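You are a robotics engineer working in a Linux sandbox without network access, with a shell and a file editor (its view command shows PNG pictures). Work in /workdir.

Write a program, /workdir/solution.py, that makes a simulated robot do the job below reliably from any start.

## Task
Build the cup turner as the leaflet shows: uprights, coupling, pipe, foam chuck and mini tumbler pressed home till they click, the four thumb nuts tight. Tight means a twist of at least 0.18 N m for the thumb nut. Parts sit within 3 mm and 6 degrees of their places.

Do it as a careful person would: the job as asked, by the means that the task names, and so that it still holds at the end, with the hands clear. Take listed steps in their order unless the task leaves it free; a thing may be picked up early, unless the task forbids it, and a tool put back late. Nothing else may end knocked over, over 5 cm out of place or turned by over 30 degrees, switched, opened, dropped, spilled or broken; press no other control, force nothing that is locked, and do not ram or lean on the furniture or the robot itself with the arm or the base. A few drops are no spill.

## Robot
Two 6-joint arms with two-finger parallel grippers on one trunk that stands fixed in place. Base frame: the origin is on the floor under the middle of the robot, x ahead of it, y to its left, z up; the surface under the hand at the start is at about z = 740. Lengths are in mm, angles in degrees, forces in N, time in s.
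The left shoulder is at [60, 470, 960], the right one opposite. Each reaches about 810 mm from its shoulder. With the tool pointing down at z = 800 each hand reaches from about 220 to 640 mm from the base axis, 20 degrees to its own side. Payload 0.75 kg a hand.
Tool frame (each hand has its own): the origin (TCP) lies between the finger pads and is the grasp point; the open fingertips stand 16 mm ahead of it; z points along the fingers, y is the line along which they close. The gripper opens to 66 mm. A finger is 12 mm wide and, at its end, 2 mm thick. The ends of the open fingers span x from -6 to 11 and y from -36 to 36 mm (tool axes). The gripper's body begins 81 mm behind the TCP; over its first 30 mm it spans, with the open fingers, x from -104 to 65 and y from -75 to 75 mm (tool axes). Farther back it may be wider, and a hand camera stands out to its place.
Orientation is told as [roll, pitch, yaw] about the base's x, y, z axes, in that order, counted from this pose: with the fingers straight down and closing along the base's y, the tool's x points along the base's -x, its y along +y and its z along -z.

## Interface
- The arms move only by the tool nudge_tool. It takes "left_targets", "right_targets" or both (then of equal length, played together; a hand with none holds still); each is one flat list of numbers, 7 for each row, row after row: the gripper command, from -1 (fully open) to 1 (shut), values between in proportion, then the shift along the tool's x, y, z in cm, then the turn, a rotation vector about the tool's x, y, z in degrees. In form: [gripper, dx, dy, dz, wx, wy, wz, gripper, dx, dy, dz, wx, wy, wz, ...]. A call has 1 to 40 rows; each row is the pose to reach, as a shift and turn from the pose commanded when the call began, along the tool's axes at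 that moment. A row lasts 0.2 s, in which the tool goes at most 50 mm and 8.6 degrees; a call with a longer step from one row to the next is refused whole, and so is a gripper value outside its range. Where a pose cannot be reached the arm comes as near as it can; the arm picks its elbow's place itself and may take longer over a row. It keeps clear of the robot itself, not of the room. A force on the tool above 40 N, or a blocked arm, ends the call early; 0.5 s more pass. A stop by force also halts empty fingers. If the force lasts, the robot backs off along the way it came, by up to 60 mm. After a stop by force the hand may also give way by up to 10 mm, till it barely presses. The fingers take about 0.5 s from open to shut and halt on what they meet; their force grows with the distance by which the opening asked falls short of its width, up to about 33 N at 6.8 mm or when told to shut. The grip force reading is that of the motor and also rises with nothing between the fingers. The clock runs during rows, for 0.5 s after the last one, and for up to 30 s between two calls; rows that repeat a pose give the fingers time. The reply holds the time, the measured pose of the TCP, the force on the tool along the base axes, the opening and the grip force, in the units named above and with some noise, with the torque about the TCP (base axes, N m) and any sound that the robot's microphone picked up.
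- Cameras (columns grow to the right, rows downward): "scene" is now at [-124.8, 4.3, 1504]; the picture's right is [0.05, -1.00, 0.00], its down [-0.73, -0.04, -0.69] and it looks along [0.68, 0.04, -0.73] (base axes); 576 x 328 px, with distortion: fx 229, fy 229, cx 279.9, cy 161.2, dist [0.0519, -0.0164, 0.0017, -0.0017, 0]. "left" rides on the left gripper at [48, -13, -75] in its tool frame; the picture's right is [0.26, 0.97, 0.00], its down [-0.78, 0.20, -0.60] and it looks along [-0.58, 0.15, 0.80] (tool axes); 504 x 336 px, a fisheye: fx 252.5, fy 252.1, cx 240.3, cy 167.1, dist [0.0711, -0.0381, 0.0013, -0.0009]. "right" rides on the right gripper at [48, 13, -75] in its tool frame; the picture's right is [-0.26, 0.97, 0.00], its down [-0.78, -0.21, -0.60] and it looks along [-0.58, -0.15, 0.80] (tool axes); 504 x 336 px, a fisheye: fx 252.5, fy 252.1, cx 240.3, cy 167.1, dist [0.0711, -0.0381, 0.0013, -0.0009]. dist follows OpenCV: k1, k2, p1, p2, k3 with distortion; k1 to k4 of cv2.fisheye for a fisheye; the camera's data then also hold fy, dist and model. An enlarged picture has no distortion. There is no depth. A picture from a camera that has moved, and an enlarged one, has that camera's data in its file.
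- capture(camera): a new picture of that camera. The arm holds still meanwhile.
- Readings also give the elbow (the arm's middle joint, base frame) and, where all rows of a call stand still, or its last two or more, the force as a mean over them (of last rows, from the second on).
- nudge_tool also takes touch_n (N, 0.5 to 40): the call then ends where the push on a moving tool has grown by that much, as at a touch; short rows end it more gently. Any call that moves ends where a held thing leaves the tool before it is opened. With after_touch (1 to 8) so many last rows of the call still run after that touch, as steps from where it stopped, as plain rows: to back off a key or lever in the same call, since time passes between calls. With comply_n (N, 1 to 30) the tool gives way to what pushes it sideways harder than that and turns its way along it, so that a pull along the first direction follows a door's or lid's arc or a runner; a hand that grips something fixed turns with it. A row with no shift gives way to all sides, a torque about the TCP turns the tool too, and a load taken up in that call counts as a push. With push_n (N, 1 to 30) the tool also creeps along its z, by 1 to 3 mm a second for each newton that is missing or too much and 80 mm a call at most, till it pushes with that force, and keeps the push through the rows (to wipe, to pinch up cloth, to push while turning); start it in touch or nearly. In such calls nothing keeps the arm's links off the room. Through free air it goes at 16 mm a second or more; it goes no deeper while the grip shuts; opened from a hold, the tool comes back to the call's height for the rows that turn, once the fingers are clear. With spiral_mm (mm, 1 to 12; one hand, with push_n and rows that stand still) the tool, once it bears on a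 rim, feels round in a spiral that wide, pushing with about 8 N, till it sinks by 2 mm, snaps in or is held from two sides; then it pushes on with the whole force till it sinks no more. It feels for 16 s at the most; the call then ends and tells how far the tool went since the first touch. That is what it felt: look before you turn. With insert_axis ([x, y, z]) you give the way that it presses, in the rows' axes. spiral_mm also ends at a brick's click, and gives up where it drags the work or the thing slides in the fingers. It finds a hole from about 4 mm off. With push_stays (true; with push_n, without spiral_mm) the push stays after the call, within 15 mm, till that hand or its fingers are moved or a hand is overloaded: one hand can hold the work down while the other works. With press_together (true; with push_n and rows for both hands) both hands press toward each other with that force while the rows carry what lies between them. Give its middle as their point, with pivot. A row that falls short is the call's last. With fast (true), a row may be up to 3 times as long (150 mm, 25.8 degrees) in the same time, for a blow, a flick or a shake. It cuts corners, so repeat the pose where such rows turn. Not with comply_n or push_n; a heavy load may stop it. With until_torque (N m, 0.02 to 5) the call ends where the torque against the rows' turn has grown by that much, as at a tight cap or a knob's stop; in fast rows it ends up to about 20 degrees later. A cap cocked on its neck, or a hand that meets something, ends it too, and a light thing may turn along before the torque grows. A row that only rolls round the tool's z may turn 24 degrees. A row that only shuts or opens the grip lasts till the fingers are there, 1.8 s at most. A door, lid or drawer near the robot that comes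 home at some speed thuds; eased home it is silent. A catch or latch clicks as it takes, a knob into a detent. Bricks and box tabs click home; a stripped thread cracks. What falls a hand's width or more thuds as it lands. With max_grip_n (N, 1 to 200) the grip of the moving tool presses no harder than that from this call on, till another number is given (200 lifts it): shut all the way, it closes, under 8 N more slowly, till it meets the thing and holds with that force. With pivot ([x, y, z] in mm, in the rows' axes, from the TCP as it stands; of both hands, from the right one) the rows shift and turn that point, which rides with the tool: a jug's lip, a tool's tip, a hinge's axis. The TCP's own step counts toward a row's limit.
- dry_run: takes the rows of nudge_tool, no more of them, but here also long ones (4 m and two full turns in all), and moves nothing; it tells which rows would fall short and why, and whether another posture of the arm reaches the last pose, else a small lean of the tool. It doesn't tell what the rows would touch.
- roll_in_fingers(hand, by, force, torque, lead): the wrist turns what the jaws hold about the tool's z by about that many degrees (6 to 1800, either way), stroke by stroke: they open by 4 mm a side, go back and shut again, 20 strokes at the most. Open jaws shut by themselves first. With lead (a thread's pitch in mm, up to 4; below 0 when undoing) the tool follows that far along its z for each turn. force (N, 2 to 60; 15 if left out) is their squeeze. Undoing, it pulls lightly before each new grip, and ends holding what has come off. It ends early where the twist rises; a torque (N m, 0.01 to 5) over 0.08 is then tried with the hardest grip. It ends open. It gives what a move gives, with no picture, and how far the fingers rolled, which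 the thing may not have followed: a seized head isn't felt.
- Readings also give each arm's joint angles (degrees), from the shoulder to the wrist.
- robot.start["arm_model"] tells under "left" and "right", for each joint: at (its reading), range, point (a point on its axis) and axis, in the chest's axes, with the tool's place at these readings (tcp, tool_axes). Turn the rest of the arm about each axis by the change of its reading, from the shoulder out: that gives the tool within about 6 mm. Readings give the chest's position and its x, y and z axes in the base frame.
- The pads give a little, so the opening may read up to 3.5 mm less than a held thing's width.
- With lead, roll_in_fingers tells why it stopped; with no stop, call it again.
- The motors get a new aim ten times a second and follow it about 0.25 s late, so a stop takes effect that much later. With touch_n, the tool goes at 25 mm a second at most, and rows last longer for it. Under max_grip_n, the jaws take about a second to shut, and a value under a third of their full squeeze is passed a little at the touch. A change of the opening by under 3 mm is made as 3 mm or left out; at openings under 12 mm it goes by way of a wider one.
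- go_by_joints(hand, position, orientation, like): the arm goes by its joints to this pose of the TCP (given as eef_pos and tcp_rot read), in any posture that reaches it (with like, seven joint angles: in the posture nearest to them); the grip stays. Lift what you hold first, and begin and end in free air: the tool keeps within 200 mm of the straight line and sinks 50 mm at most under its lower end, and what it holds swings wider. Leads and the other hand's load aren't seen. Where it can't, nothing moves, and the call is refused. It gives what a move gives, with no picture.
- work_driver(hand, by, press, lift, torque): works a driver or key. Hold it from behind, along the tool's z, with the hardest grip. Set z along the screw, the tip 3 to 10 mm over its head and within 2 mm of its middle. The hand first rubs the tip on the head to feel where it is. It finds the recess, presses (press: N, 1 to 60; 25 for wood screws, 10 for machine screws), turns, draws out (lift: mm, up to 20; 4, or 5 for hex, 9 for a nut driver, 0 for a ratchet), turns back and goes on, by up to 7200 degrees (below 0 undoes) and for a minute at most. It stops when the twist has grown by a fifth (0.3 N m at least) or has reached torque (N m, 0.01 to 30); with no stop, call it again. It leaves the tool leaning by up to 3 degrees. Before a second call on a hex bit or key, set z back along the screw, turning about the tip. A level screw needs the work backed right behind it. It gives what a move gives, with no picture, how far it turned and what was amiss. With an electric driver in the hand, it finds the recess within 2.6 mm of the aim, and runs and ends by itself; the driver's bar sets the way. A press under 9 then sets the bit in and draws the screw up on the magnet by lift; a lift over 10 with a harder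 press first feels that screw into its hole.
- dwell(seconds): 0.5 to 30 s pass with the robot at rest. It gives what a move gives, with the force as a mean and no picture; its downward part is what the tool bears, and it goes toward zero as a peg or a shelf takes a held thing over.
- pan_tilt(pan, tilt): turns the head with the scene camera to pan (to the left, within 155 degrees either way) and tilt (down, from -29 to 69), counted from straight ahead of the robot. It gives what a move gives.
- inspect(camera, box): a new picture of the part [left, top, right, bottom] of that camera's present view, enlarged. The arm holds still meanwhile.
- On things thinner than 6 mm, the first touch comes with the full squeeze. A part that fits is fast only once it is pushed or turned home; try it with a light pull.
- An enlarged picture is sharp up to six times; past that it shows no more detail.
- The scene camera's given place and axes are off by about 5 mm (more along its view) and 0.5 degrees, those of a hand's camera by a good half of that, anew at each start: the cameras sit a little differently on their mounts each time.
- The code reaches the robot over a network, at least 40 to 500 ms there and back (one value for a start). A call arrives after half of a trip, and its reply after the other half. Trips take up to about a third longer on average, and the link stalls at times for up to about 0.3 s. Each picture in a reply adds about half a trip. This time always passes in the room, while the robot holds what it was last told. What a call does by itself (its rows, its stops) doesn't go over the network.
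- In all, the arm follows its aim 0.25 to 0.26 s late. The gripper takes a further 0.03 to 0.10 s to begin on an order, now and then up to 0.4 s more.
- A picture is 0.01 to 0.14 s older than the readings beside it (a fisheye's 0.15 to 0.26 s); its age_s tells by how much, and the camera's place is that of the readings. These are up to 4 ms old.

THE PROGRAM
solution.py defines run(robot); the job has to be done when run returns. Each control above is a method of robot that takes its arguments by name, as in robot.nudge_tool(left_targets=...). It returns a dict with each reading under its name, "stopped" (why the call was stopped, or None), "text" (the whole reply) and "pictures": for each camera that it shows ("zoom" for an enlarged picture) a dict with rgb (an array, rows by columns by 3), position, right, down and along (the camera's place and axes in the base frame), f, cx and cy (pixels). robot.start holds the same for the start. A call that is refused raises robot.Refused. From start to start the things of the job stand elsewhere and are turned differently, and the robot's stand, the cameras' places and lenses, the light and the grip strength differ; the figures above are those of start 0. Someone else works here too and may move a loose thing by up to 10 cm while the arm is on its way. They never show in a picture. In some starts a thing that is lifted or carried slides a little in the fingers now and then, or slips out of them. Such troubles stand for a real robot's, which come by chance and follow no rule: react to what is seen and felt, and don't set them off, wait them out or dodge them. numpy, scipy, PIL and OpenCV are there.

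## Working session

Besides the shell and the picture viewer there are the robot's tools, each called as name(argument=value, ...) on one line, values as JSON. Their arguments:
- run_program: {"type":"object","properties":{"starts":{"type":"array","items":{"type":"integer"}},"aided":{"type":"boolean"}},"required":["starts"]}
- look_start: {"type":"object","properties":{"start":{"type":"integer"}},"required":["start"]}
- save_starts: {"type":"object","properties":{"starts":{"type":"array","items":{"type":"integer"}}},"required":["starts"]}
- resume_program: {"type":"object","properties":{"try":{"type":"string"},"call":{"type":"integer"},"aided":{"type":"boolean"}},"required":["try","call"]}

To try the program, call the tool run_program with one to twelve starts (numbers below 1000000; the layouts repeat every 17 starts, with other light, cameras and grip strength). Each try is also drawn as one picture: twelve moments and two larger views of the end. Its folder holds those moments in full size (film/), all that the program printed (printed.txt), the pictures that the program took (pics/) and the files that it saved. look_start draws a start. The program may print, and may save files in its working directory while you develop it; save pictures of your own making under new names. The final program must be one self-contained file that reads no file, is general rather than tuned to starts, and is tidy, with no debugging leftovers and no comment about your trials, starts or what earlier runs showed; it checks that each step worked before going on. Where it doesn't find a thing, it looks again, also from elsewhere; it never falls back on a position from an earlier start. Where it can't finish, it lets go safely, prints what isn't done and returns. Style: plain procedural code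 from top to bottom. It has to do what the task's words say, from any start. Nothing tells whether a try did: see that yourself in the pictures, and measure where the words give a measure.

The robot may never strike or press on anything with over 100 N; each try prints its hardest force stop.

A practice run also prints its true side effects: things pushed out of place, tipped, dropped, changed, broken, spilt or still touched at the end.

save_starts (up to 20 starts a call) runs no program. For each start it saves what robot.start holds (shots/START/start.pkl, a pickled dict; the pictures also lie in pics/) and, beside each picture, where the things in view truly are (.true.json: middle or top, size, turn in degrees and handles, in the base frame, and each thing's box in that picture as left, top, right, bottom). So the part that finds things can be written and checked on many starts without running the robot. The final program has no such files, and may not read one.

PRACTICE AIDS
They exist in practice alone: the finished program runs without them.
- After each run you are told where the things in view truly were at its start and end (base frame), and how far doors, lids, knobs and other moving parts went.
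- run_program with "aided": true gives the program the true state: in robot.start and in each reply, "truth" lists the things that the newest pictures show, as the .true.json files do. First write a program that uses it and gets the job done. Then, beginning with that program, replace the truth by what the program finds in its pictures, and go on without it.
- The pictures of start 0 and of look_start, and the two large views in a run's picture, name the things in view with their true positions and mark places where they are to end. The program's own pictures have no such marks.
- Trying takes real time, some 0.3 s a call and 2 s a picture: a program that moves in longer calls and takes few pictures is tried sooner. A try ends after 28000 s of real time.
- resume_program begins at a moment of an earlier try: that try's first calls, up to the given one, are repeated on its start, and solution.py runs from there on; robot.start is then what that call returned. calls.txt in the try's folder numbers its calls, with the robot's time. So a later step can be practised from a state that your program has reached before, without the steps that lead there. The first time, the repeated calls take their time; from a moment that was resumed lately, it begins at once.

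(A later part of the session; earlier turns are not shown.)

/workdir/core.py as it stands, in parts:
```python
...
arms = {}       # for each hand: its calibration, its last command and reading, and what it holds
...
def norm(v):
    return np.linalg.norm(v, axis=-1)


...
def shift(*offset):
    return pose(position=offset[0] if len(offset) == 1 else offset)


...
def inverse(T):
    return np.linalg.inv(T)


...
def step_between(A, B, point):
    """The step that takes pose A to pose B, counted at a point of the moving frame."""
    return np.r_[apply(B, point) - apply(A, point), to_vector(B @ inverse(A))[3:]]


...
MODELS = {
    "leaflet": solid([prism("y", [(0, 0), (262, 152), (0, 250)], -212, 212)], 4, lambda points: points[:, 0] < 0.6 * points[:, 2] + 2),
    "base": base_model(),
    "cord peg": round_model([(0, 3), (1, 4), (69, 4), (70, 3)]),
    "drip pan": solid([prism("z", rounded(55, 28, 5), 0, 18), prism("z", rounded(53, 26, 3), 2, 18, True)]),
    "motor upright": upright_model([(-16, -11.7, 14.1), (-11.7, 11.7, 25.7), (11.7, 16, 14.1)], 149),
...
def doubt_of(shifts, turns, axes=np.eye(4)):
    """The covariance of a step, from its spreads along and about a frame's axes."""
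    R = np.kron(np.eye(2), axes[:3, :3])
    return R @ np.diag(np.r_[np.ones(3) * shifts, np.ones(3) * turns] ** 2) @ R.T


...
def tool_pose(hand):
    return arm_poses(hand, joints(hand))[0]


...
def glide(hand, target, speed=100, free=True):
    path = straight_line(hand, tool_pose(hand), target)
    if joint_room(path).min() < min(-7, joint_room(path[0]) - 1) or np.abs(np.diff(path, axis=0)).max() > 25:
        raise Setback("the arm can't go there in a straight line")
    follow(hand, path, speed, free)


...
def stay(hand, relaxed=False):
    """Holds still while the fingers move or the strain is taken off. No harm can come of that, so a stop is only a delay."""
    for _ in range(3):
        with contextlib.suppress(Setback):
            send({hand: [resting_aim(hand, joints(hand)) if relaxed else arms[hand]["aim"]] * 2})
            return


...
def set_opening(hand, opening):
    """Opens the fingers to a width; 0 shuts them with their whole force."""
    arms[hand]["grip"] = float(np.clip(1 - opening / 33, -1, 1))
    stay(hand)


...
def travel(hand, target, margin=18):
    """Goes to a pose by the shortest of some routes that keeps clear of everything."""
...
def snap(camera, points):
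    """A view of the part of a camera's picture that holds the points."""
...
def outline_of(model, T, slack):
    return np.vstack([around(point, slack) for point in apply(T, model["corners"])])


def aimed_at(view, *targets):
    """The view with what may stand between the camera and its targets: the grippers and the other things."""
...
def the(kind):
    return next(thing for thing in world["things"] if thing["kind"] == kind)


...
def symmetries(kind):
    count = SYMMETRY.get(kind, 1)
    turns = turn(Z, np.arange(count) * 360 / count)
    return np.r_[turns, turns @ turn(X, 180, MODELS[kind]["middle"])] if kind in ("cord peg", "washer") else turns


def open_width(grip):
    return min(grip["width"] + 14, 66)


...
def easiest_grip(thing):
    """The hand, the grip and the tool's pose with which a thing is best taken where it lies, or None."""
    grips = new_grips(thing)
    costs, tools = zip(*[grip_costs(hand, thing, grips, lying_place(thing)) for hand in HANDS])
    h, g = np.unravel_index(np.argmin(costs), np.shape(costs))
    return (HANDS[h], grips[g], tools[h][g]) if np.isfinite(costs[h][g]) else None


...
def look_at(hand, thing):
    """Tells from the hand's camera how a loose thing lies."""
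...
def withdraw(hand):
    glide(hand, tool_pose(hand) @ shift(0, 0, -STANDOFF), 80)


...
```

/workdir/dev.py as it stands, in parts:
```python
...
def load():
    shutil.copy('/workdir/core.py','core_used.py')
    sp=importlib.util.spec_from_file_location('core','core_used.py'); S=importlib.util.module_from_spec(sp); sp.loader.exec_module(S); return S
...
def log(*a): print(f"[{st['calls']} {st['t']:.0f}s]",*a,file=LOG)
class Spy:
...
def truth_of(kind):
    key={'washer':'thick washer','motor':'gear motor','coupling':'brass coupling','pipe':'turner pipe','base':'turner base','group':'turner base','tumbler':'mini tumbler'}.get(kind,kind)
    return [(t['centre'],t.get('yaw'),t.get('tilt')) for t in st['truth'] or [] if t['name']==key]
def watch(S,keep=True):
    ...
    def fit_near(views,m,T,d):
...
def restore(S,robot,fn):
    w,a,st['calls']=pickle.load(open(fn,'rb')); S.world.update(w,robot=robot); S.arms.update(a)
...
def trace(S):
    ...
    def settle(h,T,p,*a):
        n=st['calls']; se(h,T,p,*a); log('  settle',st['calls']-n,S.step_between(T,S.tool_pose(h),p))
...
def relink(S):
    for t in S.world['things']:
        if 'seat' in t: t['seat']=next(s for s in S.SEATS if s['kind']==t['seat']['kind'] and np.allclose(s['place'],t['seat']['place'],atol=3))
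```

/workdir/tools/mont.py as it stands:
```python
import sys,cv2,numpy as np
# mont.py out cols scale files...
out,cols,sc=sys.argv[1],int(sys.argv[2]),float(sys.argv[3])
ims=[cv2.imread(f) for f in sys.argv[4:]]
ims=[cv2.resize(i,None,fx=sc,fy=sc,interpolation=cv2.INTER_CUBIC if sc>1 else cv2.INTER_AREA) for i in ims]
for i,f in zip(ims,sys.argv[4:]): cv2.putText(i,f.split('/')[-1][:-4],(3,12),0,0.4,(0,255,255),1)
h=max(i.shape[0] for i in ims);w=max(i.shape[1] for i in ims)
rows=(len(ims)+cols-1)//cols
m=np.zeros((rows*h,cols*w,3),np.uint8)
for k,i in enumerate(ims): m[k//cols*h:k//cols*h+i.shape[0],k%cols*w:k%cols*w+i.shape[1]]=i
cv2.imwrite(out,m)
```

View /workdir/runs/041_start44/film.png

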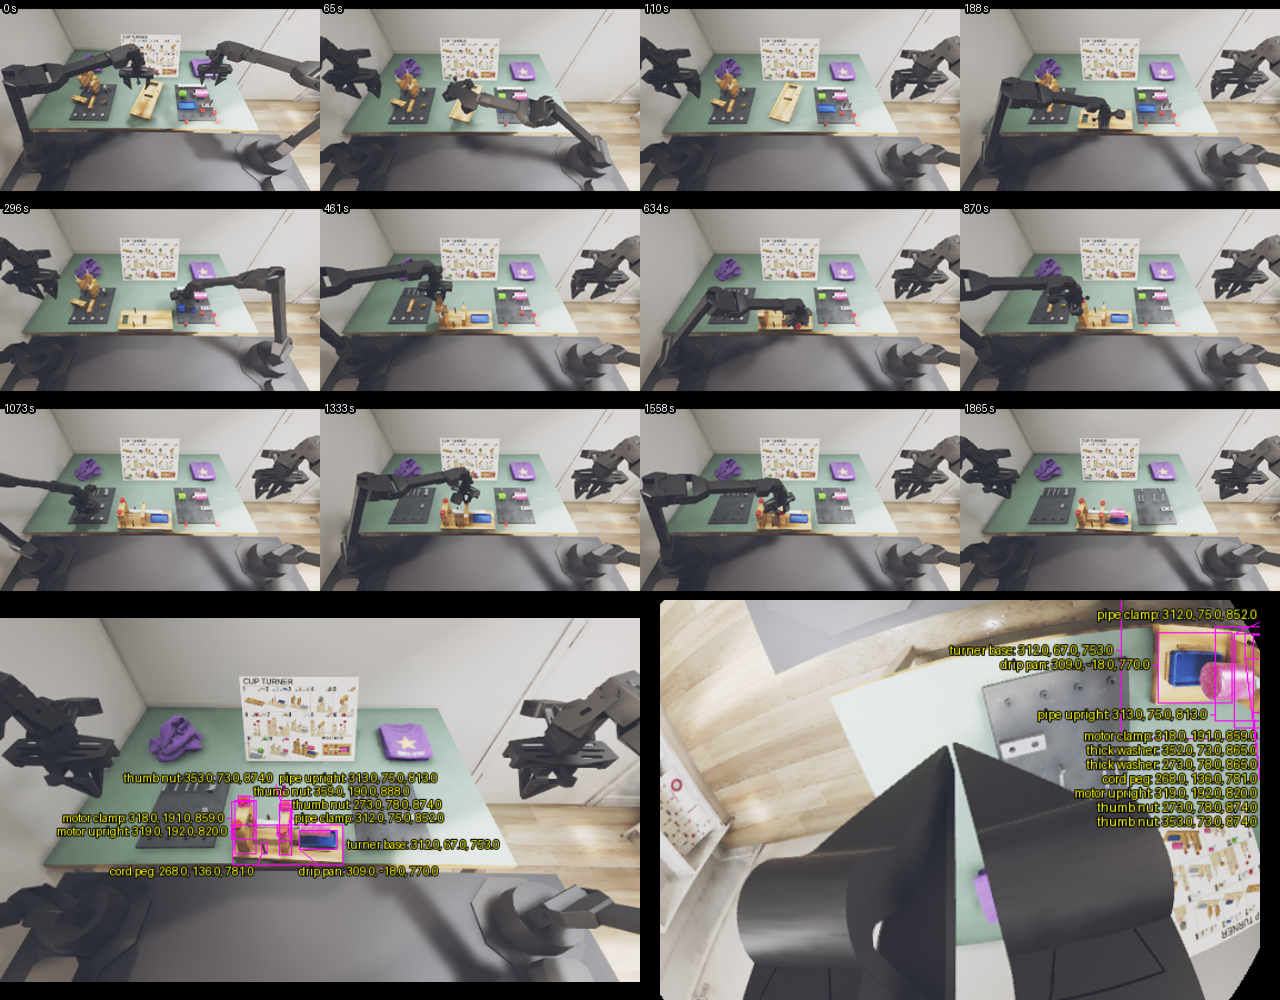

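```bash
cd /workdir && ls runs/041_start44/film; for d in runs/041_*; do echo == $d; grep -E "heard" $d/log.txt | cut -c1-80 | tr '\n' ';'; echo; grep -B3 -A0 "look_in_seat" $d/log.txt | grep "thumb nut" | cut -c1-170; grep -E "roll (4|5|6|7|8|9|10) " $d/log.txt | awk '{print $11}' | tr '\n' ' '; echo; done
```

```text
00_0s.png
01_65s.png
02_110s.png
03_188s.png
04_296s.png
05_461s.png
06_634s.png
07_870s.png
08_1073s.png
09_1333s.png
10_1558s.png
11_1865s.png
== runs/041_start44
[175 369s]   >> nudge_tool None ['heard: snap'];[199 406s]   >> nudge_tool None ['heard: snap'];[482 954s]   >> nudge_tool None ['heard: snap'];[519 1017s]   >> nudge_tool None ['heard: snap'];[847 1752s]   >> nudge_tool None ['heard: snap'];[907 1850s]   >> nudge_tool None ['heard: snap'];
[387 747s]   #211 thumb nut left sc 0.76 su 4 [  1.    0.4  -0.8  -0.7   0.2 -25.8] TRUE ([360.0, 185.0, 888.0], 34.0, 0) [362.8 184.5 888.1] 0.5s
[457 908s]   #226 thumb nut left sc 0.48 su 4 [ 0.7  1.1  0.1 -0.5 -0.1 15.6] TRUE ([361.0, 186.0, 888.0], 33.0, 0) [283.2 188.7 888.2] 0.6s
[678 1362s]   #295 thumb nut left sc 0.55 su 1 [ 0.3  0.3  0.3  0.4  0.5 18.4] TRUE ([358.0, 51.0, 874.0], 137.0, 0) [359.8  51.9 874.2] 0.6s
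[771 1634s]   #316 thumb nut left sc 0.46 su 3 [  0.1   0.8  -0.4   0.4  -0.3 -27.1] TRUE ([273.0, 77.0, 874.0], -90.0, 0) [274.9  77.8 874.4] 0.5s
-0.25 -0.32 -0.36 -0.22 -0.33 -0.32 -0.33 -0.26 -0.32 -0.38 -0.27 -0.27 -0.40 
== runs/041_start45
[185 370s]   >> nudge_tool None ['heard: snap'];[229 438s]   >> nudge_tool None ['heard: snap'];[475 939s]   >> nudge_tool None ['heard: snap'];[527 1038s]   >> nudge_tool None ['heard: snap'];[769 1538s]   >> nudge_tool None ['heard: snap'];[810 1603s]   >> nudge_tool None ['heard: snap'];
[384 730s]   #187 thumb nut left sc 0.59 su 6 [ 0.5  1.1  0.1  0.2 -0.  34.1] TRUE ([470.0, 246.0, 888.0], -151.0, 0) [468.9 244.4 887.5] 0.6s
[443 882s]   #199 thumb nut left sc 0.53 su 4 [  0.1   1.2  -0.3  -0.1  -0.4 -22.4] TRUE ([392.0, 254.0, 888.0], 93.0, 0) [389.8 252.3 887.6] 0.6s
[665 1313s]   #261 thumb nut left sc 0.65 su 2 [  0.   -0.5  -0.6   0.5  -0.  -21.8] TRUE ([464.0, 128.0, 874.0], -87.0, 0) [462.5 127.  873.1] 0.5s
[728 1468s]   #273 thumb nut left sc 0.54 su 2 [ -0.5  -0.1  -1.3   0.3  -0.4 -24.5] TRUE ([462.0, 126.0, 874.0], -89.0, 0) [380.2 134.6 873.1] 0.5s
-0.25 -0.33 -0.32 -0.40 -0.20 -0.27 -0.37 -0.24 -0.33 -0.25 -0.31 -0.38 
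== runs/041_start46
[161 412s]   >> nudge_tool None ['heard: snap'];[185 462s]   >> nudge_tool None ['heard: snap'];[451 1139s]   >> nudge_tool None ['heard: snap'];[481 1208s]   >> nudge_tool None ['heard: snap'];[759 1957s]   >> nudge_tool None ['heard: snap'];[800 2045s]   >> nudge_tool None ['heard: snap'];
[349 858s]   #189 thumb nut left sc 0.58 su 6 [  0.4   1.2  -0.5  -0.4   0.4 -31.2] TRUE ([399.0, 165.0, 888.0], 28.0, 0) [399.1 167.9 889.1] 0.4s
[424 1078s]   #206 thumb nut left sc 0.62 su 4 [  0.3   1.2   0.   -0.1  -0.3 -22. ] TRUE ([317.0, 167.0, 888.0], -83.0, 0) [317.7 169.9 889. ] 0.6s
[625 1570s]   #263 thumb nut left sc 0.66 su 3 [  0.7   0.6   0.2  -0.    0.6 -25.3] TRUE ([399.0, 167.0, 888.0], 28.0, 0) [400.2  53.5 876.1] 0.5s
[719 1871s]   #282 thumb nut left sc 0.53 su 3 [-0.5  0.7 -0.7  0.1 -0.2 18. ] TRUE ([318.0, 47.0, 874.0], -102.0, 0) [320.4  49.9 876.6] 0.5s
-0.27 -0.28 -0.27 -0.45 -0.19 -0.31 -0.33 -0.21 -0.31 -0.37 -0.26 -0.32 -0.35 
== runs/041_start49
[174 402s]   >> nudge_tool None ['heard: snap'];[199 449s]   >> nudge_tool None ['heard: snap'];[421 987s]   >> nudge_tool None ['heard: snap'];[457 1061s]   >> nudge_tool None ['heard: snap'];[692 1646s]   >> nudge_tool None ['heard: snap'];[731 1723s]   >> nudge_tool None ['heard: snap'];
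[341 763s]   #209 thumb nut left sc 0.49 su 3 [  0.4   0.7  -0.3   0.    0.1 -27. ] TRUE ([341.0, 217.0, 888.0], 93.0, 0) [344.6 217.9 887.3] 0.6s
[396 933s]   #227 thumb nut left sc 0.45 su 6 [  0.2   1.3  -0.   -0.1  -0.6 -28.9] TRUE ([263.0, 219.0, 888.0], 151.0, 0) [266.7 220.  887.7] 0.5s
[599 1401s]   #293 thumb nut left sc 0.54 su 2 [  0.1   0.4   0.    0.    0.4 -24.2] TRUE ([345.0, 218.0, 888.0], 93.0, 0) [348.1 102.4 873.4] 0.6s
[666 1593s]   #316 thumb nut left sc 0.62 su 3 [  0.5  -0.4  -1.3  -0.2   0.1 -25.4] TRUE ([263.0, 102.0, 874.0], 147.0, 0) [267.  101.4 873.5] 0.5s
-0.18 -0.32 -0.37 -0.23 -0.43 -0.23 -0.36 -0.23 -0.30 -0.37 
```

```bash
cd /workdir && awk '/=== SEAT 18/,/=== SEAT 19/' runs/041_start44/log.txt | cut -c1-200 | head -60; echo; awk '/=== SEAT 18/,/=== SEAT 19/' runs/041_start45/log.txt | cut -c1-200 | head -30
```

```text
[771 1634s] === SEAT 18 foam chuck
[771 1634s] station [313.7  66.7 739.8] base [313.7  66.7 739.8] -93
[771 1634s] PLAN foam chuck right w 44 firm here tcp [ 489.1 -174.3  783.9] z [-0.0, 0.0, -1.0] x [0.01, -1.0, -0.0] 0.9s
[774 1645s]   #317 foam chuck right sc 0.71 su 3 [-2.3  1.   1.7 -0.5 -0.4  0.3] 0.3s
[776 1648s]   settle 2 [ 0.6  0.3 -0.3  0.1  0.2 -0. ]
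[779 1652s]   settle 2 [ 0.  -0.4 -0.5  0.2  0.2  0.1]
[782 1656s] PRINT Setback: the foam chuck was missed by the fingers.
[786 1662s]   #318 left tray scene sc 0.90 su 1 [-0.8  0.  -0.2 -0.1  0.   0.1] 0.3s
[787 1662s]   #319 right tray scene sc 0.85 su 2 [-2.4  0.1  0.  -0.   0.1  0.1] 0.4s
[791 1662s]   #320 search foam chuck scene sc 0.57 su 0 ov 0.81 [ 475.4 -173.7  789.2] up [1.0, 0.03, 0.03] 1.0s
[791 1662s] station [313.7  66.7 739.8] base [313.7  66.7 739.8] -93
[791 1662s] PLAN foam chuck right w 44 firm here tcp [ 471.2 -170.4  797. ] z [0.47, -0.03, -0.88] x [-0.01, -1.0, 0.03] 1.0s
[793 1670s]   #321 foam chuck right sc 0.88 su 4 [ 10.7  -2.8 -11.7   1.7   5.1   1.3] 0.6s
[793 1670s]   #322 search foam chuck right sc 0.88 su 4 ov 0.87 [ 486.1 -176.5  777.5] up [0.99, 0.12, 0.0] 1.3s
[793 1670s] PLAN foam chuck right w 44 firm here tcp [ 487.2 -178.4  786.7] z [-0.11, 0.5, -0.86] x [-0.05, -0.87, -0.5] 0.9s
[795 1676s]   #323 foam chuck right sc 0.73 su 1 [ 0.6 -1.8  0.9  0.1 -0.4  0. ] 0.3s
[796 1678s]   settle 1 [ 0.  -0.1 -1.3 -0.2  0.2 -0. ]
[798 1681s]   settle 1 [ 0.1  0.3 -0.1  0.3  0.1 -0.2]
[799 1682s]   >> nudge_tool stopped in row 2 (right hand): the held thing left the tool; the commanded pose is now the measured one ['stopped in row 2 (right hand): the held thing left the tool; the c
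[802 1686s] PRINT Setback: the foam chuck was missed by the fingers.
[806 1692s]   #324 left tray scene sc 0.91 su 1 [-0.8  0.  -0.2 -0.1  0.   0.1] 0.3s
[807 1692s]   #325 right tray scene sc 0.85 su 5 [-8.7 -1.2 -0.  -0.   0.1  1.2] 0.4s
[811 1692s]   #326 search foam chuck scene sc 0.58 su 1 ov 0.81 [ 469.2 -173.5  787.4] up [1.0, 0.01, 0.02] 1.0s
[811 1692s] station [313.7  66.7 739.8] base [313.7  66.7 739.8] -93
[811 1692s] PLAN foam chuck right w 44 firm here tcp [ 466.9 -170.4  796.1] z [0.25, -0.02, -0.97] x [0.01, -1.0, 0.02] 0.9s
[813 1699s]   #327 foam chuck right sc 0.91 su 3 [ 9.2 -2.6 -9.7  0.9  6.8  1.4] 0.5s
[813 1699s]   #328 search foam chuck right sc 0.91 su 3 ov 0.93 [ 478.4 -176.1  777.8] up [0.99, 0.13, 0.0] 1.2s
[813 1699s] PLAN foam chuck right w 44 firm here tcp [ 475.2 -171.   785.1] z [0.38, -0.25, -0.89] x [-0.07, -0.97, 0.24] 0.8s
[815 1704s]   #329 foam chuck right sc 0.83 su 2 [-0.7  0.4  1.4  0.2 -0.9  0.1] 0.3s
[817 1707s]   settle 2 [-0.2  0.7 -1.3  0.   0.  -0. ]
[819 1710s]   settle 1 [-0.3  0.4 -0.1  0.6  0.3  0.1]
[820 1711s]   >> nudge_tool stopped in row 2 (right hand): the held thing left the tool; the commanded pose is now the measured one ['stopped in row 2 (right hand): the held thing left the tool; the c
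[822 1714s] PLAN foam chuck right w 44 firm seat tcp [307.1 -18.9 849.2] z [0.24, -0.26, -0.94] x [-0.12, -0.96, 0.24] 1.0s
[829 1728s]   hold_down tcp [321.3 191.9 893.9] F [ 1.4 -1.6 19. ] M [-0.03, -0.02, -0.04] w 2.2 g 0.3
[830 1728s]   #330 base+ right sc 0.56 su 0 [-0.5 -0.   0.   0.1  0.2 -0. ] 0.8s
[830 1728s]   #331 foam chuck right sc 0.69 su 10 [ 0.2 -2.7 -2.   0.9  0.  -0.8] 0.3s
[830 1728s]   held seen True [ -1.4   4.   16.9 144.7   1.3  39.3]
[835 1735s]   settle 5 [0.7 1.1 0.5 0.1 0.  0.1]
[836 1735s]   #332 base+ right sc 0.59 su 0 [ 0.3 -0.2 -0.3 -0.   0.1 -0. ] 0.8s
[836 1735s]   #333 foam chuck right sc 0.73 su 0 [ 0.   0.  -0.1  0.   0.1 -0. ] 0.3s
[836 1735s]   held seen True [ -1.5   4.   17.  144.6   1.4  39.2]
[837 1738s]   push n2 f0 miss [ 0.2 -3.  -2.2 -0.3  0.2  0.1] tcp [305.1 -44.5 848.7] F [ -2.1 -11.3   2.2] help [321.3 192.  893.9] [ 1.4  0.4 20.3]
[838 1739s]   push n2 f0 miss [ 0.7 -4.2 -3.1 -0.8  0.3 -0.4] tcp [305.6 -43.7 847.9] F [ -3.9 -12.4   2.7] help [321.3 192.  893.9] [ 1.8  0.  19.8]
[839 1742s]   push n13 f4 miss [-1.7  1.9 -0.1  0.7  0.   0.2] tcp [303.2 -40.9 850.6] F [ 4.   4.4 -1.5] help [321.2 191.7 893.9] [ 1.7  3.6 25.3]
[840 1744s]   push n2 f4 miss [-0.8  1.4 -0.7  0.2 -0.   0.8] tcp [304.5 -37.1 850.1] F [-2.6 -7.7  2.6] help [321.2 191.7 893.9] [ 1.9  3.2 23.2]
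[841 1745s]   push n3 f4 miss [-0.3 -2.4 -0.7 -0.2  0.3 -0.2] tcp [305.3 -29.5 850.2] F [ -3.2 -14.3   2.9] help [321.2 191.8 893.8] [ 1.7  2.6 24.2]
[842 1746s]   push n3 f4 miss [ 0.4 -4.8 -1.1 -1.4  0.1 -0. ] tcp [306.5 -24.1 850.1] F [ -6.5 -19.6   4.1] help [321.3 192.  893.8] [ 0.7  3.1 25.3]
[843 1747s]   push n2 f4 miss [ 0.5 -3.8 -1.  -0.6  0.3 -0.6] tcp [306.5 -23.  850. ] F [ 2.8 -2.9  1.1] help [321.3 192.  893.8] [-0.1  4.  26.8]
[844 1748s]   push n1 f8 miss [ 0.5 -1.7 -0.4 -0.6 -0.   0.1] tcp [306.5 -22.2 850.5] F [ 2.4 -0.2  1.5] help [321.2 191.9 893.8] [ 1.9  5.7 26.7]
[845 1750s]   push n2 f8 miss [ 0.1 -2.9 -0.5 -0.4  0.1 -0.3] tcp [306.3 -20.1 850.4] F [ -4.5 -20.9   5. ] help [321.2 191.9 893.8] [ 2.2  6.1 27.2]
[846 1751s]   push n2 f8 miss [ 0.8 -2.5 -0.8 -0.6  0.2 -0.2] tcp [307.1 -17.6 850.2] F [ -4.7 -20.1   4.2] help [321.2 191.9 893.8] [ 2.5  4.5 26.6]
[847 1752s]   >> nudge_tool None ['heard: snap']
[847 1752s]   push n2 f8 miss [ 0.4 -2.  -0.5 -0.4  0.1 -0.5] tcp [306.7 -14.7 850.4] F [ -4.1 -22.    4.8] help [321.2 191.9 893.8] [ 2.5  6.3 25.9]
[848 1753s]   work_in left -0.5 tcp [306.6 -15.  850.6] F [-0.8 -3.1  2.1] M [-0.04, -0.03, -0.04] w 43.7 g 33.2
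[851 1758s] SAVED 19 real 2631 cpu 457 {'real_nudge_tool': 1862, 'n_nudge_tool': 672, 'real_pan_tilt': 1, 'n_pan_tilt': 1, 'real_capture': 1, 'n_capture': 1, 'real_inspect': 251, 'n_inspect': 177}
[851 1758s] === SEAT 19 tumbler

[728 1468s] === SEAT 18 foam chuck
[728 1468s] station [418.6 121.7 739.3] base [418.6 121.7 739.3] -97
[728 1468s] PLAN foam chuck right w 44 firm here tcp [ 610.5 -171.6  783.9] z [0.13, 0.48, -0.87] x [-0.23, -0.84, -0.5] 0.8s
[731 1478s]   #274 foam chuck right sc 0.08 su 4 [ 3.2 -5.2 -0.3  0.1 -0.  -0.3] 0.4s
[731 1478s]   #275 search foam chuck right sc 0.13 su 1 ov 0.09 [ 608.  -196.1  785.5] up [1.0, 0.01, -0.08] 1.3s
[731 1478s] PRINT Setback: the foam chuck is not where it was.
[735 1485s]   #276 left tray scene sc 0.92 su 2 [-0.4  0.1 -0.2 -0.1  0.1  0.1] 0.3s
[736 1485s]   #277 right tray scene sc 0.83 su 2 [ 4.   0.2 -0.   0.   0.1  0.7] 0.3s
[740 1485s]   #278 search foam chuck scene sc 0.71 su 1 ov 0.71 [ 591.  -194.5  786.3] up [1.0, -0.01, -0.08] 1.1s
[740 1485s] station [418.6 121.7 739.3] base [418.6 121.7 739.3] -97
[740 1485s] PLAN foam chuck right w 44 firm here tcp [ 588.6 -193.8  795.5] z [0.35, 0.22, -0.91] x [-0.27, -0.91, -0.32] 0.9s
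[742 1492s]   #279 foam chuck right sc 0.68 su 10 [ 14.4  -1.8 -10.6   3.    0.5   3.3] 0.6s
[742 1492s]   #280 search foam chuck right sc 0.68 su 10 ov 0.75 [ 605.3 -196.3  775.8] up [0.99, 0.02, -0.12] 1.6s
[742 1492s] PLAN foam chuck right w 44 firm here tcp [ 603.  -196.2  785. ] z [0.33, 0.28, -0.9] x [-0.22, -0.9, -0.37] 0.7s
[744 1497s]   #281 foam chuck right sc 0.77 su 3 [-0.4 -0.5  1.4 -0.1 -2.8  0.3] 0.4s
[745 1500s]   settle 1 [ 0.4 -0.4 -0.6 -0.1  0.2  0.2]
[748 1504s]   settle 2 [ 0.7 -0.1 -0.4  0.   0.4 -0.1]
[749 1505s]   >> nudge_tool stopped in row 2 (right hand): the held thing left the tool; the commanded pose is now the measured one ['stopped in row 2 (right hand): the held thing left the tool; the c
[751 1508s] PLAN foam chuck right w 44 firm seat tcp [405.4  32.  849.6] z [0.28, 0.22, -0.93] x [-0.05, -0.97, -0.25] 0.9s
[758 1522s]   hold_down tcp [436.9 246.9 893.4] F [ 2.5 -0.6 19.2] M [-0.05, 0.05, 0.0] w 2.3 g 0.1
[759 1522s]   #282 base+ right sc 0.61 su 0 [ 0.5  0.1 -0.   0.  -0.2 -0.3] 0.8s
[759 1522s]   #283 foam chuck right sc 0.67 su 4 [ 0.3  1.5 -1.1  0.5 -0.1 -0.7] 0.3s
[759 1522s]   held seen True [  3.4   2.6  18.9 159.6   1.1 -41.9]
[761 1526s]   settle 2 [ 0.7  0.6  0.1 -0.  -0.3  0. ]
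[762 1526s]   #284 base+ right sc 0.57 su 0 [ 0.3  0.7  0.2 -0.1 -0.  -0. ] 0.8s
[762 1526s]   #285 foam chuck right sc 0.65 su 0 [ 0.  -0.  -0.  -0.1 -0.  -0. ] 0.3s
[762 1526s]   held seen True [  3.4   2.6  18.9 159.6   1.1 -42. ]
[763 1529s]   push n2 f0 miss [-0.5 -3.  -1.9 -0.3  0.1 -0.2] tcp [401.8   1.9 849.2] F [-4.6 -9.   1.9] help [437.  247.  893.3] [ 3.2 -0.3 20.5]
[764 1530s]   push n2 f0 miss [-0.2 -4.4 -2.  -0.5  0.1 -0.3] tcp [402.3   2.5 849.1] F [ -5.5 -11.    3.2] help [437.  247.1 893.3] [ 2.3 -1.5 19.3]
[765 1533s]   push n13 f4 miss [-1.9  3.7  0.4  0.5 -0.4  0.2] tcp [400.3   7.  851.1] F [ 7.   8.2 -2.2] help [436.9 246.8 893.4] [ 2.5  2.1 22.5]
```

```bash
cd /workdir && grep -B8 -A14 "base is not where" runs/041_start44/log.txt | cut -c1-170; echo; grep -B8 -A16 "base is not where" runs/041_start49/log.txt | cut -c1-170; cat src/c_parts.py | head -75
```

```text
[365 717s]   >> nudge_tool stopped in row 10 (left hand): the torque grew by the amount asked; the commanded pose is now the measured one ['stopped in row 10 (left hand):
[366 718s]   roll 300 True j5 -6.8 dq -0.4 twist 0.09 w 25.9 [358.3 185.2 905.6]
[369 723s]   regrip z 906.7 want 904.4
[370 724s]   roll 10 False j5 -119.4 dq -1.2 twist -0.25 w 26.2 [360.2 182.6 906.8]
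[371 726s]   roll 8 False j5 -111.7 dq -1.7 twist -0.32 w 26.2 [360.2 182.5 906.9]
[372 727s]   roll 4 False j5 -107.5 dq -1.4 twist -0.36 w 26.2 [360.2 182.5 906.9]
[375 730s]   #203 base+ left sc 0.34 su 5 [ 1.7  0.3  0.7 -0.4 -0.5 -1.2] 0.7s
[375 730s]   #204 base+ left sc 0.34 su 1 [ 2.4  0.9 -0.6  0.2  0.2 -1.3] 1.0s
[375 730s] PRINT Setback: the base is not where it was.
[379 737s]   #205 left tray scene sc 0.91 su 1 [-0.7 -0.  -0.2 -0.1  0.   0.1] 0.3s
[380 737s]   #206 right tray scene sc 0.83 su 0 [-1.5  0.4  0.1 -0.   0.  -0. ] 0.4s
[384 737s]   #207 search base scene sc 0.55 su 1 ov 0.27 [320.   59.6 816.1] up [-0.0, 0.0, 1.0] 2.9s
[385 737s]   #208 search base scene sc 0.54 su 1 ov 0.27 [320.   59.6 816.3] up [-0.0, 0.0, 1.0] 2.6s
[387 747s]   #209 base+ left sc 0.39 su 1 [ 0.2  0.3 -0.3  0.3 -0.   0.1] 0.8s
[387 747s]   #210 base+ left sc 0.38 su 1 [ 0.2  0.2 -0.3  0.3 -0.   0.1] 0.9s
[387 747s]   #211 thumb nut left sc 0.76 su 4 [  1.    0.4  -0.8  -0.7   0.2 -25.8] TRUE ([360.0, 185.0, 888.0], 34.0, 0) [362.8 184.5 888.1] 0.5s
[387 747s]   look_in_seat True 0.76 [  1.   -0.2  -0.   -0.6   0.3 -25.8]
[387 747s] SAVED 10 real 1036 cpu 221 {'real_nudge_tool': 603, 'n_nudge_tool': 278, 'real_pan_tilt': 1, 'n_pan_tilt': 1, 'real_capture': 1, 'n_capture': 1, 'real_inspect'
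[387 747s] === SEAT 10 thumb nut
[387 747s] station [320.3  60.5 739.8] base [320.3  60.5 739.8] -91
[387 747s] PLAN thumb nut right w 27 firm here tcp [ 351.9 -362.9  766.9] z [-0.02, 0.01, -1.0] x [-0.92, -0.38, 0.02] 2.6s
[390 757s]   #212 thumb nut right sc 0.81 su 1 [ 0.2  0.6  1.  -0.  -1.1  0.3] TRUE ([291.0, -370.0, 749.0], -85.0, 11) [ 351.8 -362.2  756.9] 0.7s
[390 757s]   #213 search thumb nut right sc 0.81 su 1 ov 0.70 [ 351.8 -362.2  756.9] up [-0.0, 0.01, 1.0] 9.4s

[646 1557s]   >> nudge_tool stopped in row 9 (left hand): the torque grew by the amount asked; the commanded pose is now the measured one ['stopped in row 9 (left hand): 
[647 1558s]   roll 300 True j5 -15.2 dq -0.7 twist 0.14 w 26.2 [267.5 101.8 891.5]
[648 1561s]   regrip z 892.3 want 890.7
[649 1563s]   roll 10 False j5 -126.4 dq -1.9 twist -0.23 w 26.2 [267.1 100.7 892.9]
[650 1565s]   roll 10 False j5 -117.7 dq -2.9 twist -0.30 w 26.2 [267.  100.8 893. ]
[651 1566s]   roll 4 False j5 -114.0 dq -3.2 twist -0.37 w 26.2 [267.  100.9 893.1]
[654 1570s]   #309 base+ left sc 0.12 su 3 [-3.3 -1.   0.  -0.1  0.2  0. ] 0.7s
[654 1570s]   #310 base+ left sc 0.39 su 5 [-3.1 -3.9  1.   0.2  0.2 -6.4] 1.1s
[654 1570s] PRINT Setback: the base is not where it was.
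[658 1578s]   #311 left tray scene sc 0.86 su 2 [-0.6  0.5 -0.2 -0.   0.1  0.2] 0.4s
[659 1578s]   #312 right tray scene sc 0.81 su 1 [-0.9 -0.2 -0.  -0.   0.1  0.2] 0.3s
[663 1578s]   #313 search base scene sc 0.52 su 0 ov 0.23 [305.3  89.  815.7] up [-0.0, -0.0, 1.0] 3.8s
[664 1578s]   #314 search base scene sc 0.53 su 1 ov 0.24 [305.3  89.  815.6] up [-0.0, -0.0, 1.0] 3.4s
[666 1593s]   #315 base+ left sc 0.43 su 1 [-0.1  0.3  1.2  0.   0.2 -0.2] 0.7s
[666 1593s]   #316 thumb nut left sc 0.62 su 3 [  0.5  -0.4  -1.3  -0.2   0.1 -25.4] TRUE ([263.0, 102.0, 874.0], 147.0, 0) [267.  101.4 873.5] 0.5s
[666 1593s]   look_in_seat True 0.62 [  0.6  -0.1   0.   -0.2   0.  -25.4]
[666 1593s] SAVED 18 real 2337 cpu 329 {'real_nudge_tool': 1721, 'n_nudge_tool': 523, 'real_pan_tilt': 1, 'n_pan_tilt': 1, 'real_capture': 1, 'n_capture': 1, 'real_inspec
[666 1593s] === SEAT 18 foam chuck
[666 1593s] station [304.9  89.4 738.8] base [304.9  89.4 738.8] -96
[666 1593s] PLAN foam chuck right w 44 firm here tcp [ 518.7 -178.5  783. ] z [-0.0, -0.0, -1.0] x [0.02, -1.0, 0.0] 0.8s
[669 1603s]   #317 foam chuck right sc 0.63 su 7 [-2.7  1.   3.  -0.2 -0.2  0.6] 0.3s
[670 1606s]   settle 1 [-0.3 -0.3 -2.  -0.2  0.2  0.2]
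[672 1609s]   settle 1 [ 0.1 -0.1 -0.6 -0.1 -0.1  0.1]
[673 1611s]   >> nudge_tool stopped in row 2 (right hand): the held thing left the tool; the commanded pose is now the measured one ['stopped in row 2 (right hand): the h
[675 1614s] PLAN foam chuck right w 44 firm seat tcp [294.9   1.6 848.9] z [-0.0, -0.0, -1.0] x [-0.11, -0.99, 0.0] 0.9s


# ---------------------------------------------------------------- the parts

BASE_TOP, AXIS_HEIGHT, TENON, STUD_Y = 22.0, 79.7, 16.0, 40.0
MOTOR_X, PIPE_X, PAN_X, PEG_X, PEG_Y = -125.0, -8.0, 85.0, -65.5, 48.0
SIDES = (1, -1)


def off_the_ground(points):
    return points[:, 2] > 0.5


def base_model():
    pieces = [box((-160, 160), (-65, 65), (0, BASE_TOP))]
    pieces += [box((x - half, x + half), (-30.35, 30.35), (0, BASE_TOP), True) for x, half in ((MOTOR_X, 16.4), (PIPE_X, 10.4))]
    for s in SIDES:
        pieces += [rod("z", 4.4, 0, BASE_TOP, (PEG_X, s * PEG_Y), True),
                   box(sorted((PAN_X + s * 56.8, PAN_X + s * 61.8)), (-21.6, 21.6), (BASE_TOP, 26)),
                   box((PAN_X - 39.6, PAN_X + 39.6), sorted((s * 30, s * 35)), (BASE_TOP, 26))]
    return solid(pieces, 1.5, off_the_ground)


def upright_model(layers, height):
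    """An upright of layers (from x, to x, the groove's radius), with two studs."""
    side = np.array([(28, -TENON), (30, 2 - TENON), (30, 0), (50, 0), (50, AXIS_HEIGHT)])
    pieces = [prism("x", np.r_[side, arc((0, AXIS_HEIGHT), groove, 0, -180), side[::-1] * [-1, 1]], low, high) for low, high, groove in layers]
    top = height - TENON
    return solid(pieces + [lathe("z", [(AXIS_HEIGHT, 3), (top - 1, 3), (top, 2.2)], (0, s * STUD_Y)) for s in SIDES])


def clamp_model(half, height, groove):
    outline = np.r_[[(50, 0), (50, height), (-50, height), (-50, 0)], arc((0, 0), groove, 180, 0)]
    return solid([prism("x", outline, -half, half)] + [rod("z", 3.75, 0, height, (0, s * STUD_Y), True) for s in SIDES])


def nut_model():
    body = lathe("z", [(0, 7.6), (6.4, 7.6), (6.6, 13.95), (14.8, 13.95), (16, 12.95)], ripple=0.086)
    return solid([body, prism("z", 0.24 * body["rings"][2, :, :2], 0, 16, True)], 0.5)


def round_model(profile, bore=None, step=1.0):
    """A part that is round about z; a bore (radius, depth) opens at z = 0."""
    return solid([lathe("z", profile)] + ([rod("z", bore[0], 0, bore[1], cut=True)] if bore else []), step)


def tray_model(holders):
    pieces = [prism("z", rounded(115, 150, 2), 0, 9)]
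    pieces += [box((x - a, x + a), (y - b, y + b), (9, height)) for x, y, a, b, height in holders]
    return solid(pieces, 3, lambda points: (points[:, 2] > 8) & (np.abs(points[:, :2] / [113, 148]).max(1) > 1))


MODELS = {
    "leaflet": solid([prism("y", [(0, 0), (262, 152), (0, 250)], -212, 212)], 4, lambda points: points[:, 0] < 0.6 * points[:, 2] + 2),
    "base": base_model(),
    "cord peg": round_model([(0, 3), (1, 4), (69, 4), (70, 3)]),
    "drip pan": solid([prism("z", rounded(55, 28, 5), 0, 18), prism("z", rounded(53, 26, 3), 2, 18, True)]),
    "motor upright": upright_model([(-16, -11.7, 14.1), (-11.7, 11.7, 25.7), (11.7, 16, 14.1)], 149),
    "pipe upright": upright_model([(-10, 10, 11.2)], 135),
    "motor": round_model([(0, 23.4), (1.6, 25), (20.4, 25), (22, 23.4), (22, 4.9), (29, 4.9), (29, 3.45), (41, 3.45), (42, 2.5)]),
    "motor clamp": clamp_model(16, 36, 25.5),
    "pipe clamp": clamp_model(10, 22, 11.2),
    "washer": round_model([(0, 8.2), (3, 8.2)], (3.85, 3), 0.4),
    "thumb nut": nut_model(),
    "coupling": round_model([(0, 9), (20, 9), (20, 7.5), (29, 7.5), (32, 5.9)], (4.2, 14), 0.5),
    "pipe": round_model([(0, 13.3), (19.5, 13.3), (19.5, 10.7), (183, 10.7), (185, 9.2)], (8, 185), 1.5),
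    "foam chuck": round_model([(0, 22), (38, 22), (44, 18.6)], (11.5, 30)),
    "tumbler": round_model([(0, 27), (79, 27), (82, 24)], (24, 77)),
    "left tray": tray_model([(x, 89, 3, 30, 23) for x in (-100, -60, -22, 6)] + [(69, 89, 10, 30, 25), (63, -31, 8.5, 14, 27)]),
    "right tray": tray_model([(74, -50, 34, 13, 21)] + [(x, -120, a, a, height) for x in (-81, -27, 27, 81) for a, height in ((6, 14), (2, 22))]
                             + [(x, 38, 3, 28, 26) for x in (-86, -62, 18, 77)] + [(x, 116, 3, 15, 27) for x in (-65, 63)]),
}

# How many turns about its z leave a part as it was.
ROUND = 24
```

```bash
cd /workdir && for d in runs/03[3-9]_* runs/04*; do awk '/=== SEAT 18/,/=== SEAT 19/' $d/log.txt | grep -E "PLAN|left the tool|Setback|held seen|work_in" | awk -v d=$d '{printf "%s ", ($3=="PLAN"? "P(" $9 $10 $11")" : $3==">>"? "STOP" : $3=="PRINT"? "SETBACK:"$8$9$10 : $3=="held"? "seen" : "work w"$(NF-2)" g"$NF)} END{if(NR)print d}'; done; grep -n "SOFT" -B1 -A1 src/*.py; grep -h "left the tool" runs/041_start4[4569]/log.txt | sed 's/.*one.\]//' | cut -c1-200
```

```text
P(firmheretcp) SETBACK:isnotwhere SETBACK:notwhereit P(firmheretcp) SETBACK:isnotwhere P(firmheretcp) SETBACK:isnotwhere P(firmheretcp) SETBACK:isnotwhere runs/035_start19
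P(firmheretcp) STOP SETBACK:stopped:stoppedin P(firmheretcp) SETBACK:isnotwhere SETBACK:thefoamchuck SETBACK:thefoamchuck SETBACK:thefoamchuck runs/035_start24
P(firmheretcp) STOP SETBACK:stopped:stoppedin STOP P(firmheretcp) SETBACK:isnotwhere P(firmheretcp) SETBACK:isnotwhere P(heretcp[) SETBACK:isnotwhere SETBACK:thefoamchuck runs/035_start38
SETBACK:thebase. SETBACK:thebase. SETBACK:thebase. SETBACK:thebase. runs/036_start17
P(firmheretcp) STOP P(firmseattcp) seen seen work w43.8 g33.2 runs/036_start26
P(firmheretcp) STOP P(firmseattcp) seen seen work w43.8 g33.3 runs/036_start31
P(firmheretcp) P(firmseattcp) seen seen seen seen work w44.1 g31.0 runs/037_start41
P(firmheretcp) P(firmseattcp) seen seen seen work w43.8 g32.2 runs/037_start42
SETBACK:thefoamchuck P(heretcp[) P(stoptcp[) seen P(firmheretcp) P(firmseattcp) seen seen work w43.2 g31.0 runs/037_start47
P(firmheretcp) SETBACK:wasmissedby P(firmheretcp) P(firmheretcp) STOP SETBACK:wasmissedby P(firmheretcp) P(firmheretcp) STOP P(firmseattcp) seen seen work w43.7 g33.2 runs/041_start44
P(firmheretcp) SETBACK:isnotwhere P(firmheretcp) P(firmheretcp) STOP P(firmseattcp) seen seen work w44.1 g33.5 runs/041_start45
P(firmheretcp) STOP STOP P(firmseattcp) seen seen seen work w43.2 g33.1 runs/041_start46
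P(firmheretcp) STOP P(firmseattcp) seen seen work w43.8 g29.3 runs/041_start49
src/j_handle.py-4-
src/j_handle.py:5:SOFT_GRIPS = {"foam chuck": 36.0}       # the opening to ask for, where the full squeeze would flatten a thing
src/j_handle.py-6-
--
src/j_handle.py-117-    miss = to_vector(inverse(tool_pose(hand)) @ tool)
src/j_handle.py:118:    set_opening(hand, SOFT_GRIPS.get(thing["kind"], 0))
src/j_handle.py-119-    if not holds(hand, thing["kind"], grip):
 ('right', [489.1, -180.8, 787.8], [0.2, 0.5, -1.3], 34.0)
 ('right', [473.2, -172.1, 785.7], [-0.6, 0.2, -1.0], 35.6)
 ('left', [636.6, 466.0, 857.9], [0.1, 0.5, -0.6], 0.0)
[195 386s] PRINT Setback: the move was stopped: stopped in row 6 (left hand): the held thing left the tool; the commanded pose is now the measured one.
 ('right', [606.6, -199.4, 786.6], [1.7, 1.2, -0.7], 35.3)
 ('right', [546.7, -252.6, 784.2], [0.7, 0.5, -0.6], 36.2)
 ('right', [547.1, -252.9, 784.2], [3.3, 0.4, 0.5], 35.9)
 ('right', [512.2, -180.5, 785.1], [3.3, 2.5, 0.3], 35.4)
```

```bash
cd /workdir && python3 tools/mont.py /tmp/m.jpg 3 0.66 runs/041_start44/ov/{317,321,323,327,329,331}.jpg
```

```text
(no output)
```

View /tmp/m.jpg

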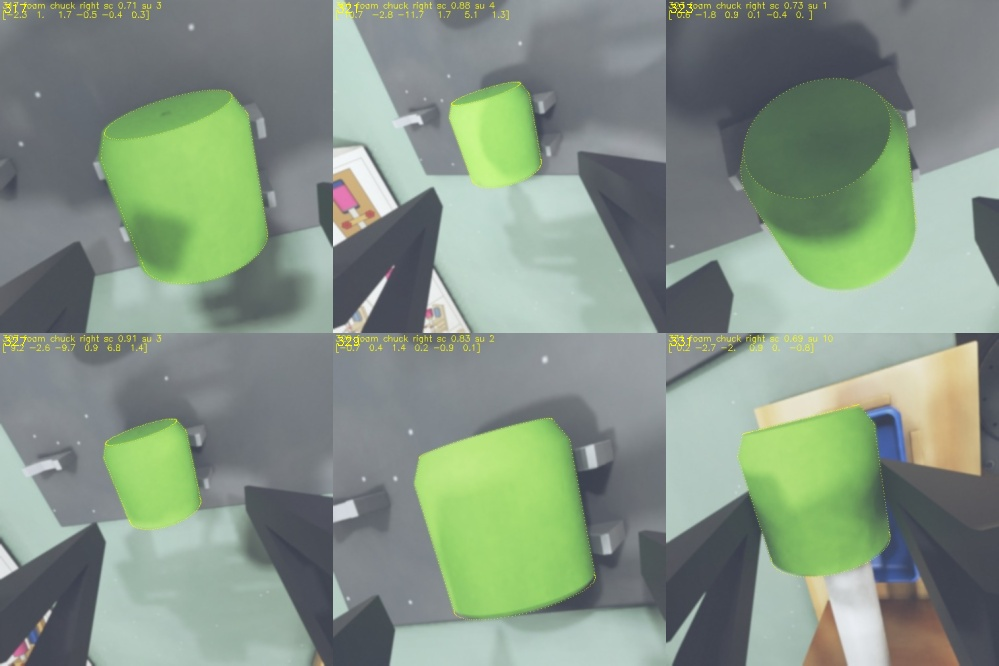

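```bash
cd /workdir && awk '/=== SEAT 18/,/=== SEAT 19/' runs/035_start24/log.txt | cut -c1-330 | head -14; grep "SAVED 0" runs/041_start44/log.txt | cut -c1-40; cat > solution.py <<'F'
import sys; sys.path.insert(0,'/workdir'); import dev, numpy as np
from dev import log, st
def run(robot):
    S=dev.load(); dev.watch(S); dev.trace(S); robot=dev.Spy(robot)
    dev.restore(S,robot,'/workdir/runs/041_start44/state_0.pkl'); dev.relink(S)
    Z=S.Z; th=S.the('foam chuck'); h='right'; A=S.arms[h]
    def tell(tag): log('EXP',tag,'tcp',S.tool_pose(h)[:3,3],'F',A['force'],'w',A['opening'],'g',A['squeeze'],dev.truth_of('foam chuck'))
    def see(tag):
        v=S.snap(h,S.outline_of(S.MODELS['foam chuck'],th['pose'],15)); f=S.fit_near([S.aimed_at(v,th)],S.MODELS['foam chuck'],th['pose'],S.doubt_of(3,3)); tell(tag)
    for seq in ((36,),(32,),(26,),(42,39,36,33,30,27,24,20,15,0)):
        hand,grip,tool=S.easiest_grip(th)
        A['grip']=1-S.open_width(grip)/33; S.travel(h,tool@S.shift(0,0,-45)); G=S.inverse(th['pose'])@tool; S.look_at(h,th)
        tools=th['pose']@S.symmetries('foam chuck')@G; tool=tools[np.argmin([S.norm(S.step_between(tool,T,np.zeros(3))) for T in tools])]
        S.settle(h,tool@S.shift(0,0,-18),S.TIP,tool[:3,2],1.5,3); S.glide(h,tool,50); S.settle(h,tool,S.TIP,tool[:3,2],1,1); see('open')
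        for w in seq:
            S.set_opening(h,w); tell('set %d'%w)
            if len(seq)==1:
                for _ in range(2): S.stay(h); tell('  wait')
            else: see('  seen')
        see('gripped')
        S.set_opening(h,58); S.stay(h); see('opened'); S.withdraw(h)
F
```

```text
[1054 2335s] === SEAT 18 foam chuck
[1054 2335s] station [ 442.5 -191.7  739.4] base [ 442.5 -191.7  739.4] -91
[1054 2335s] PLAN foam chuck right w 44 firm here tcp [ 585.6 -380.1  783.6] z [0.0, -0.0, -1.0] x [0.1, -1.0, 0.0] 0.8s
[1056 2345s]   #439 foam chuck right sc 0.75 su 5 [-1.5 -0.8  2.1  0.  -0.1  1.8] 0.1s
[1057 2348s]   settle 1 [-1.  -0.6  0.4  0.   0.2 -0. ]
[1060 2352s]   settle 2 [-0.  -0.1 -0.4  0.2 -0.   0. ]
[1061 2354s]   >> nudge_tool stopped in row 2 (right hand): the held thing left the tool; the commanded pose is now the measured one ['stopped in row 2 (right hand): the held thing left the tool; the commanded pose is now the measured one']
[1061 2354s] PRINT Setback: the move was stopped: stopped in row 2 (right hand): the held thing left the tool; the commanded pose is now the measured one.
[1065 2363s] station [ 442.5 -191.7  739.4] base [ 442.5 -191.7  739.4] -91
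[1065 2363s] PLAN foam chuck right w 44 firm here tcp [ 583.9 -380.9  785.6] z [0.0, -0.0, -1.0] x [0.13, -0.99, 0.0] 0.8s
[1066 2368s]   >> nudge_tool None ['heard: thud']
[1067 2368s]   #440 foam chuck right sc 0.13 su 0 [ 0.9  1.3  0.2 -0.1 -0.   0. ] 0.2s
[1067 2368s]   #441 search foam chuck right sc 0.06 su -12 ov -0.00 [ 585.3 -382.6  776.8] up [-1.0, 0.0, 0.01] 0.9s
[1067 2368s] PRINT Setback: the foam chuck is not where it was.
[59 97s] SAVED 0 real 276 cpu 96 {'real_
```

resume_program(try="041_start44", call=59, aided=true)

```text
start 44: the program ran to its end; ended at 252 s after 75 calls; force stops 0; side effects: none; picture: runs/042_start44/film.png
truly, at the start (base frame, mm): turner base middle [468.0, 58.0, 753.0], turned 163.0 degrees; motor clamp middle [431.0, 497.0, 767.0], turned -19.0 degrees; thick washer middle [323.0, 491.0, 760.0], turned 90.0 degrees; thick washer middle [323.0, 437.0, 760.0], turned 90.0 degrees; pipe clamp middle [415.0, 418.0, 760.0], turned -90.0 degrees; thick washer middle [323.0, 383.0, 760.0], turned 90.0 degrees; thick washer middle [323.0, 329.0, 760.0], turned 90.0 degrees; gear motor middle [535.0, 341.0, 777.0], turned 179.0 degrees; drip pan middle [399.0, -200.0, 758.0], turned -90.0 degrees; cord peg middle [400.0, -306.0, 786.0], turned 90.0 degrees; cord peg middle [400.0, -342.0, 786.0], turned 90.0 degrees; motor upright middle [594.0, 492.0, 823.0], turned 55.0 degrees; thumb nut middle [285.0, -179.0, 754.0], turned -41.0 degrees; thumb nut middle [361.0, -290.0, 757.0], turned 71.0 degrees; pipe upright middle [535.0, 418.0, 816.0], turned -90.0 degrees; thumb nut middle [291.0, -370.0, 749.0], turned -85.0 degrees
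truly, at the end (base frame, mm): turner base middle [468.0, 58.0, 753.0], turned 163.0 degrees; motor clamp middle [431.0, 497.0, 767.0], turned -19.0 degrees; thick washer middle [323.0, 491.0, 760.0], turned 90.0 degrees; thick washer middle [323.0, 437.0, 760.0], turned 90.0 degrees; pipe clamp middle [415.0, 418.0, 760.0], turned -90.0 degrees; thick washer middle [323.0, 383.0, 760.0], turned 90.0 degrees; thick washer middle [323.0, 329.0, 760.0], turned 90.0 degrees; gear motor middle [535.0, 341.0, 777.0], turned 179.0 degrees; drip pan middle [399.0, -200.0, 758.0], turned -90.0 degrees; cord peg middle [400.0, -306.0, 786.0], turned 90.0 degrees; cord peg middle [400.0, -342.0, 786.0], turned 90.0 degrees; motor upright middle [594.0, 492.0, 823.0], turned 55.0 degrees; thumb nut middle [285.0, -179.0, 754.0], turned -41.0 degrees; thumb nut middle [361.0, -290.0, 757.0], turned 71.0 degrees; pipe upright middle [535.0, 418.0, 816.0], turned -90.0 degrees; thumb nut middle [291.0, -370.0, 749.0], turned -84.0 degrees
```

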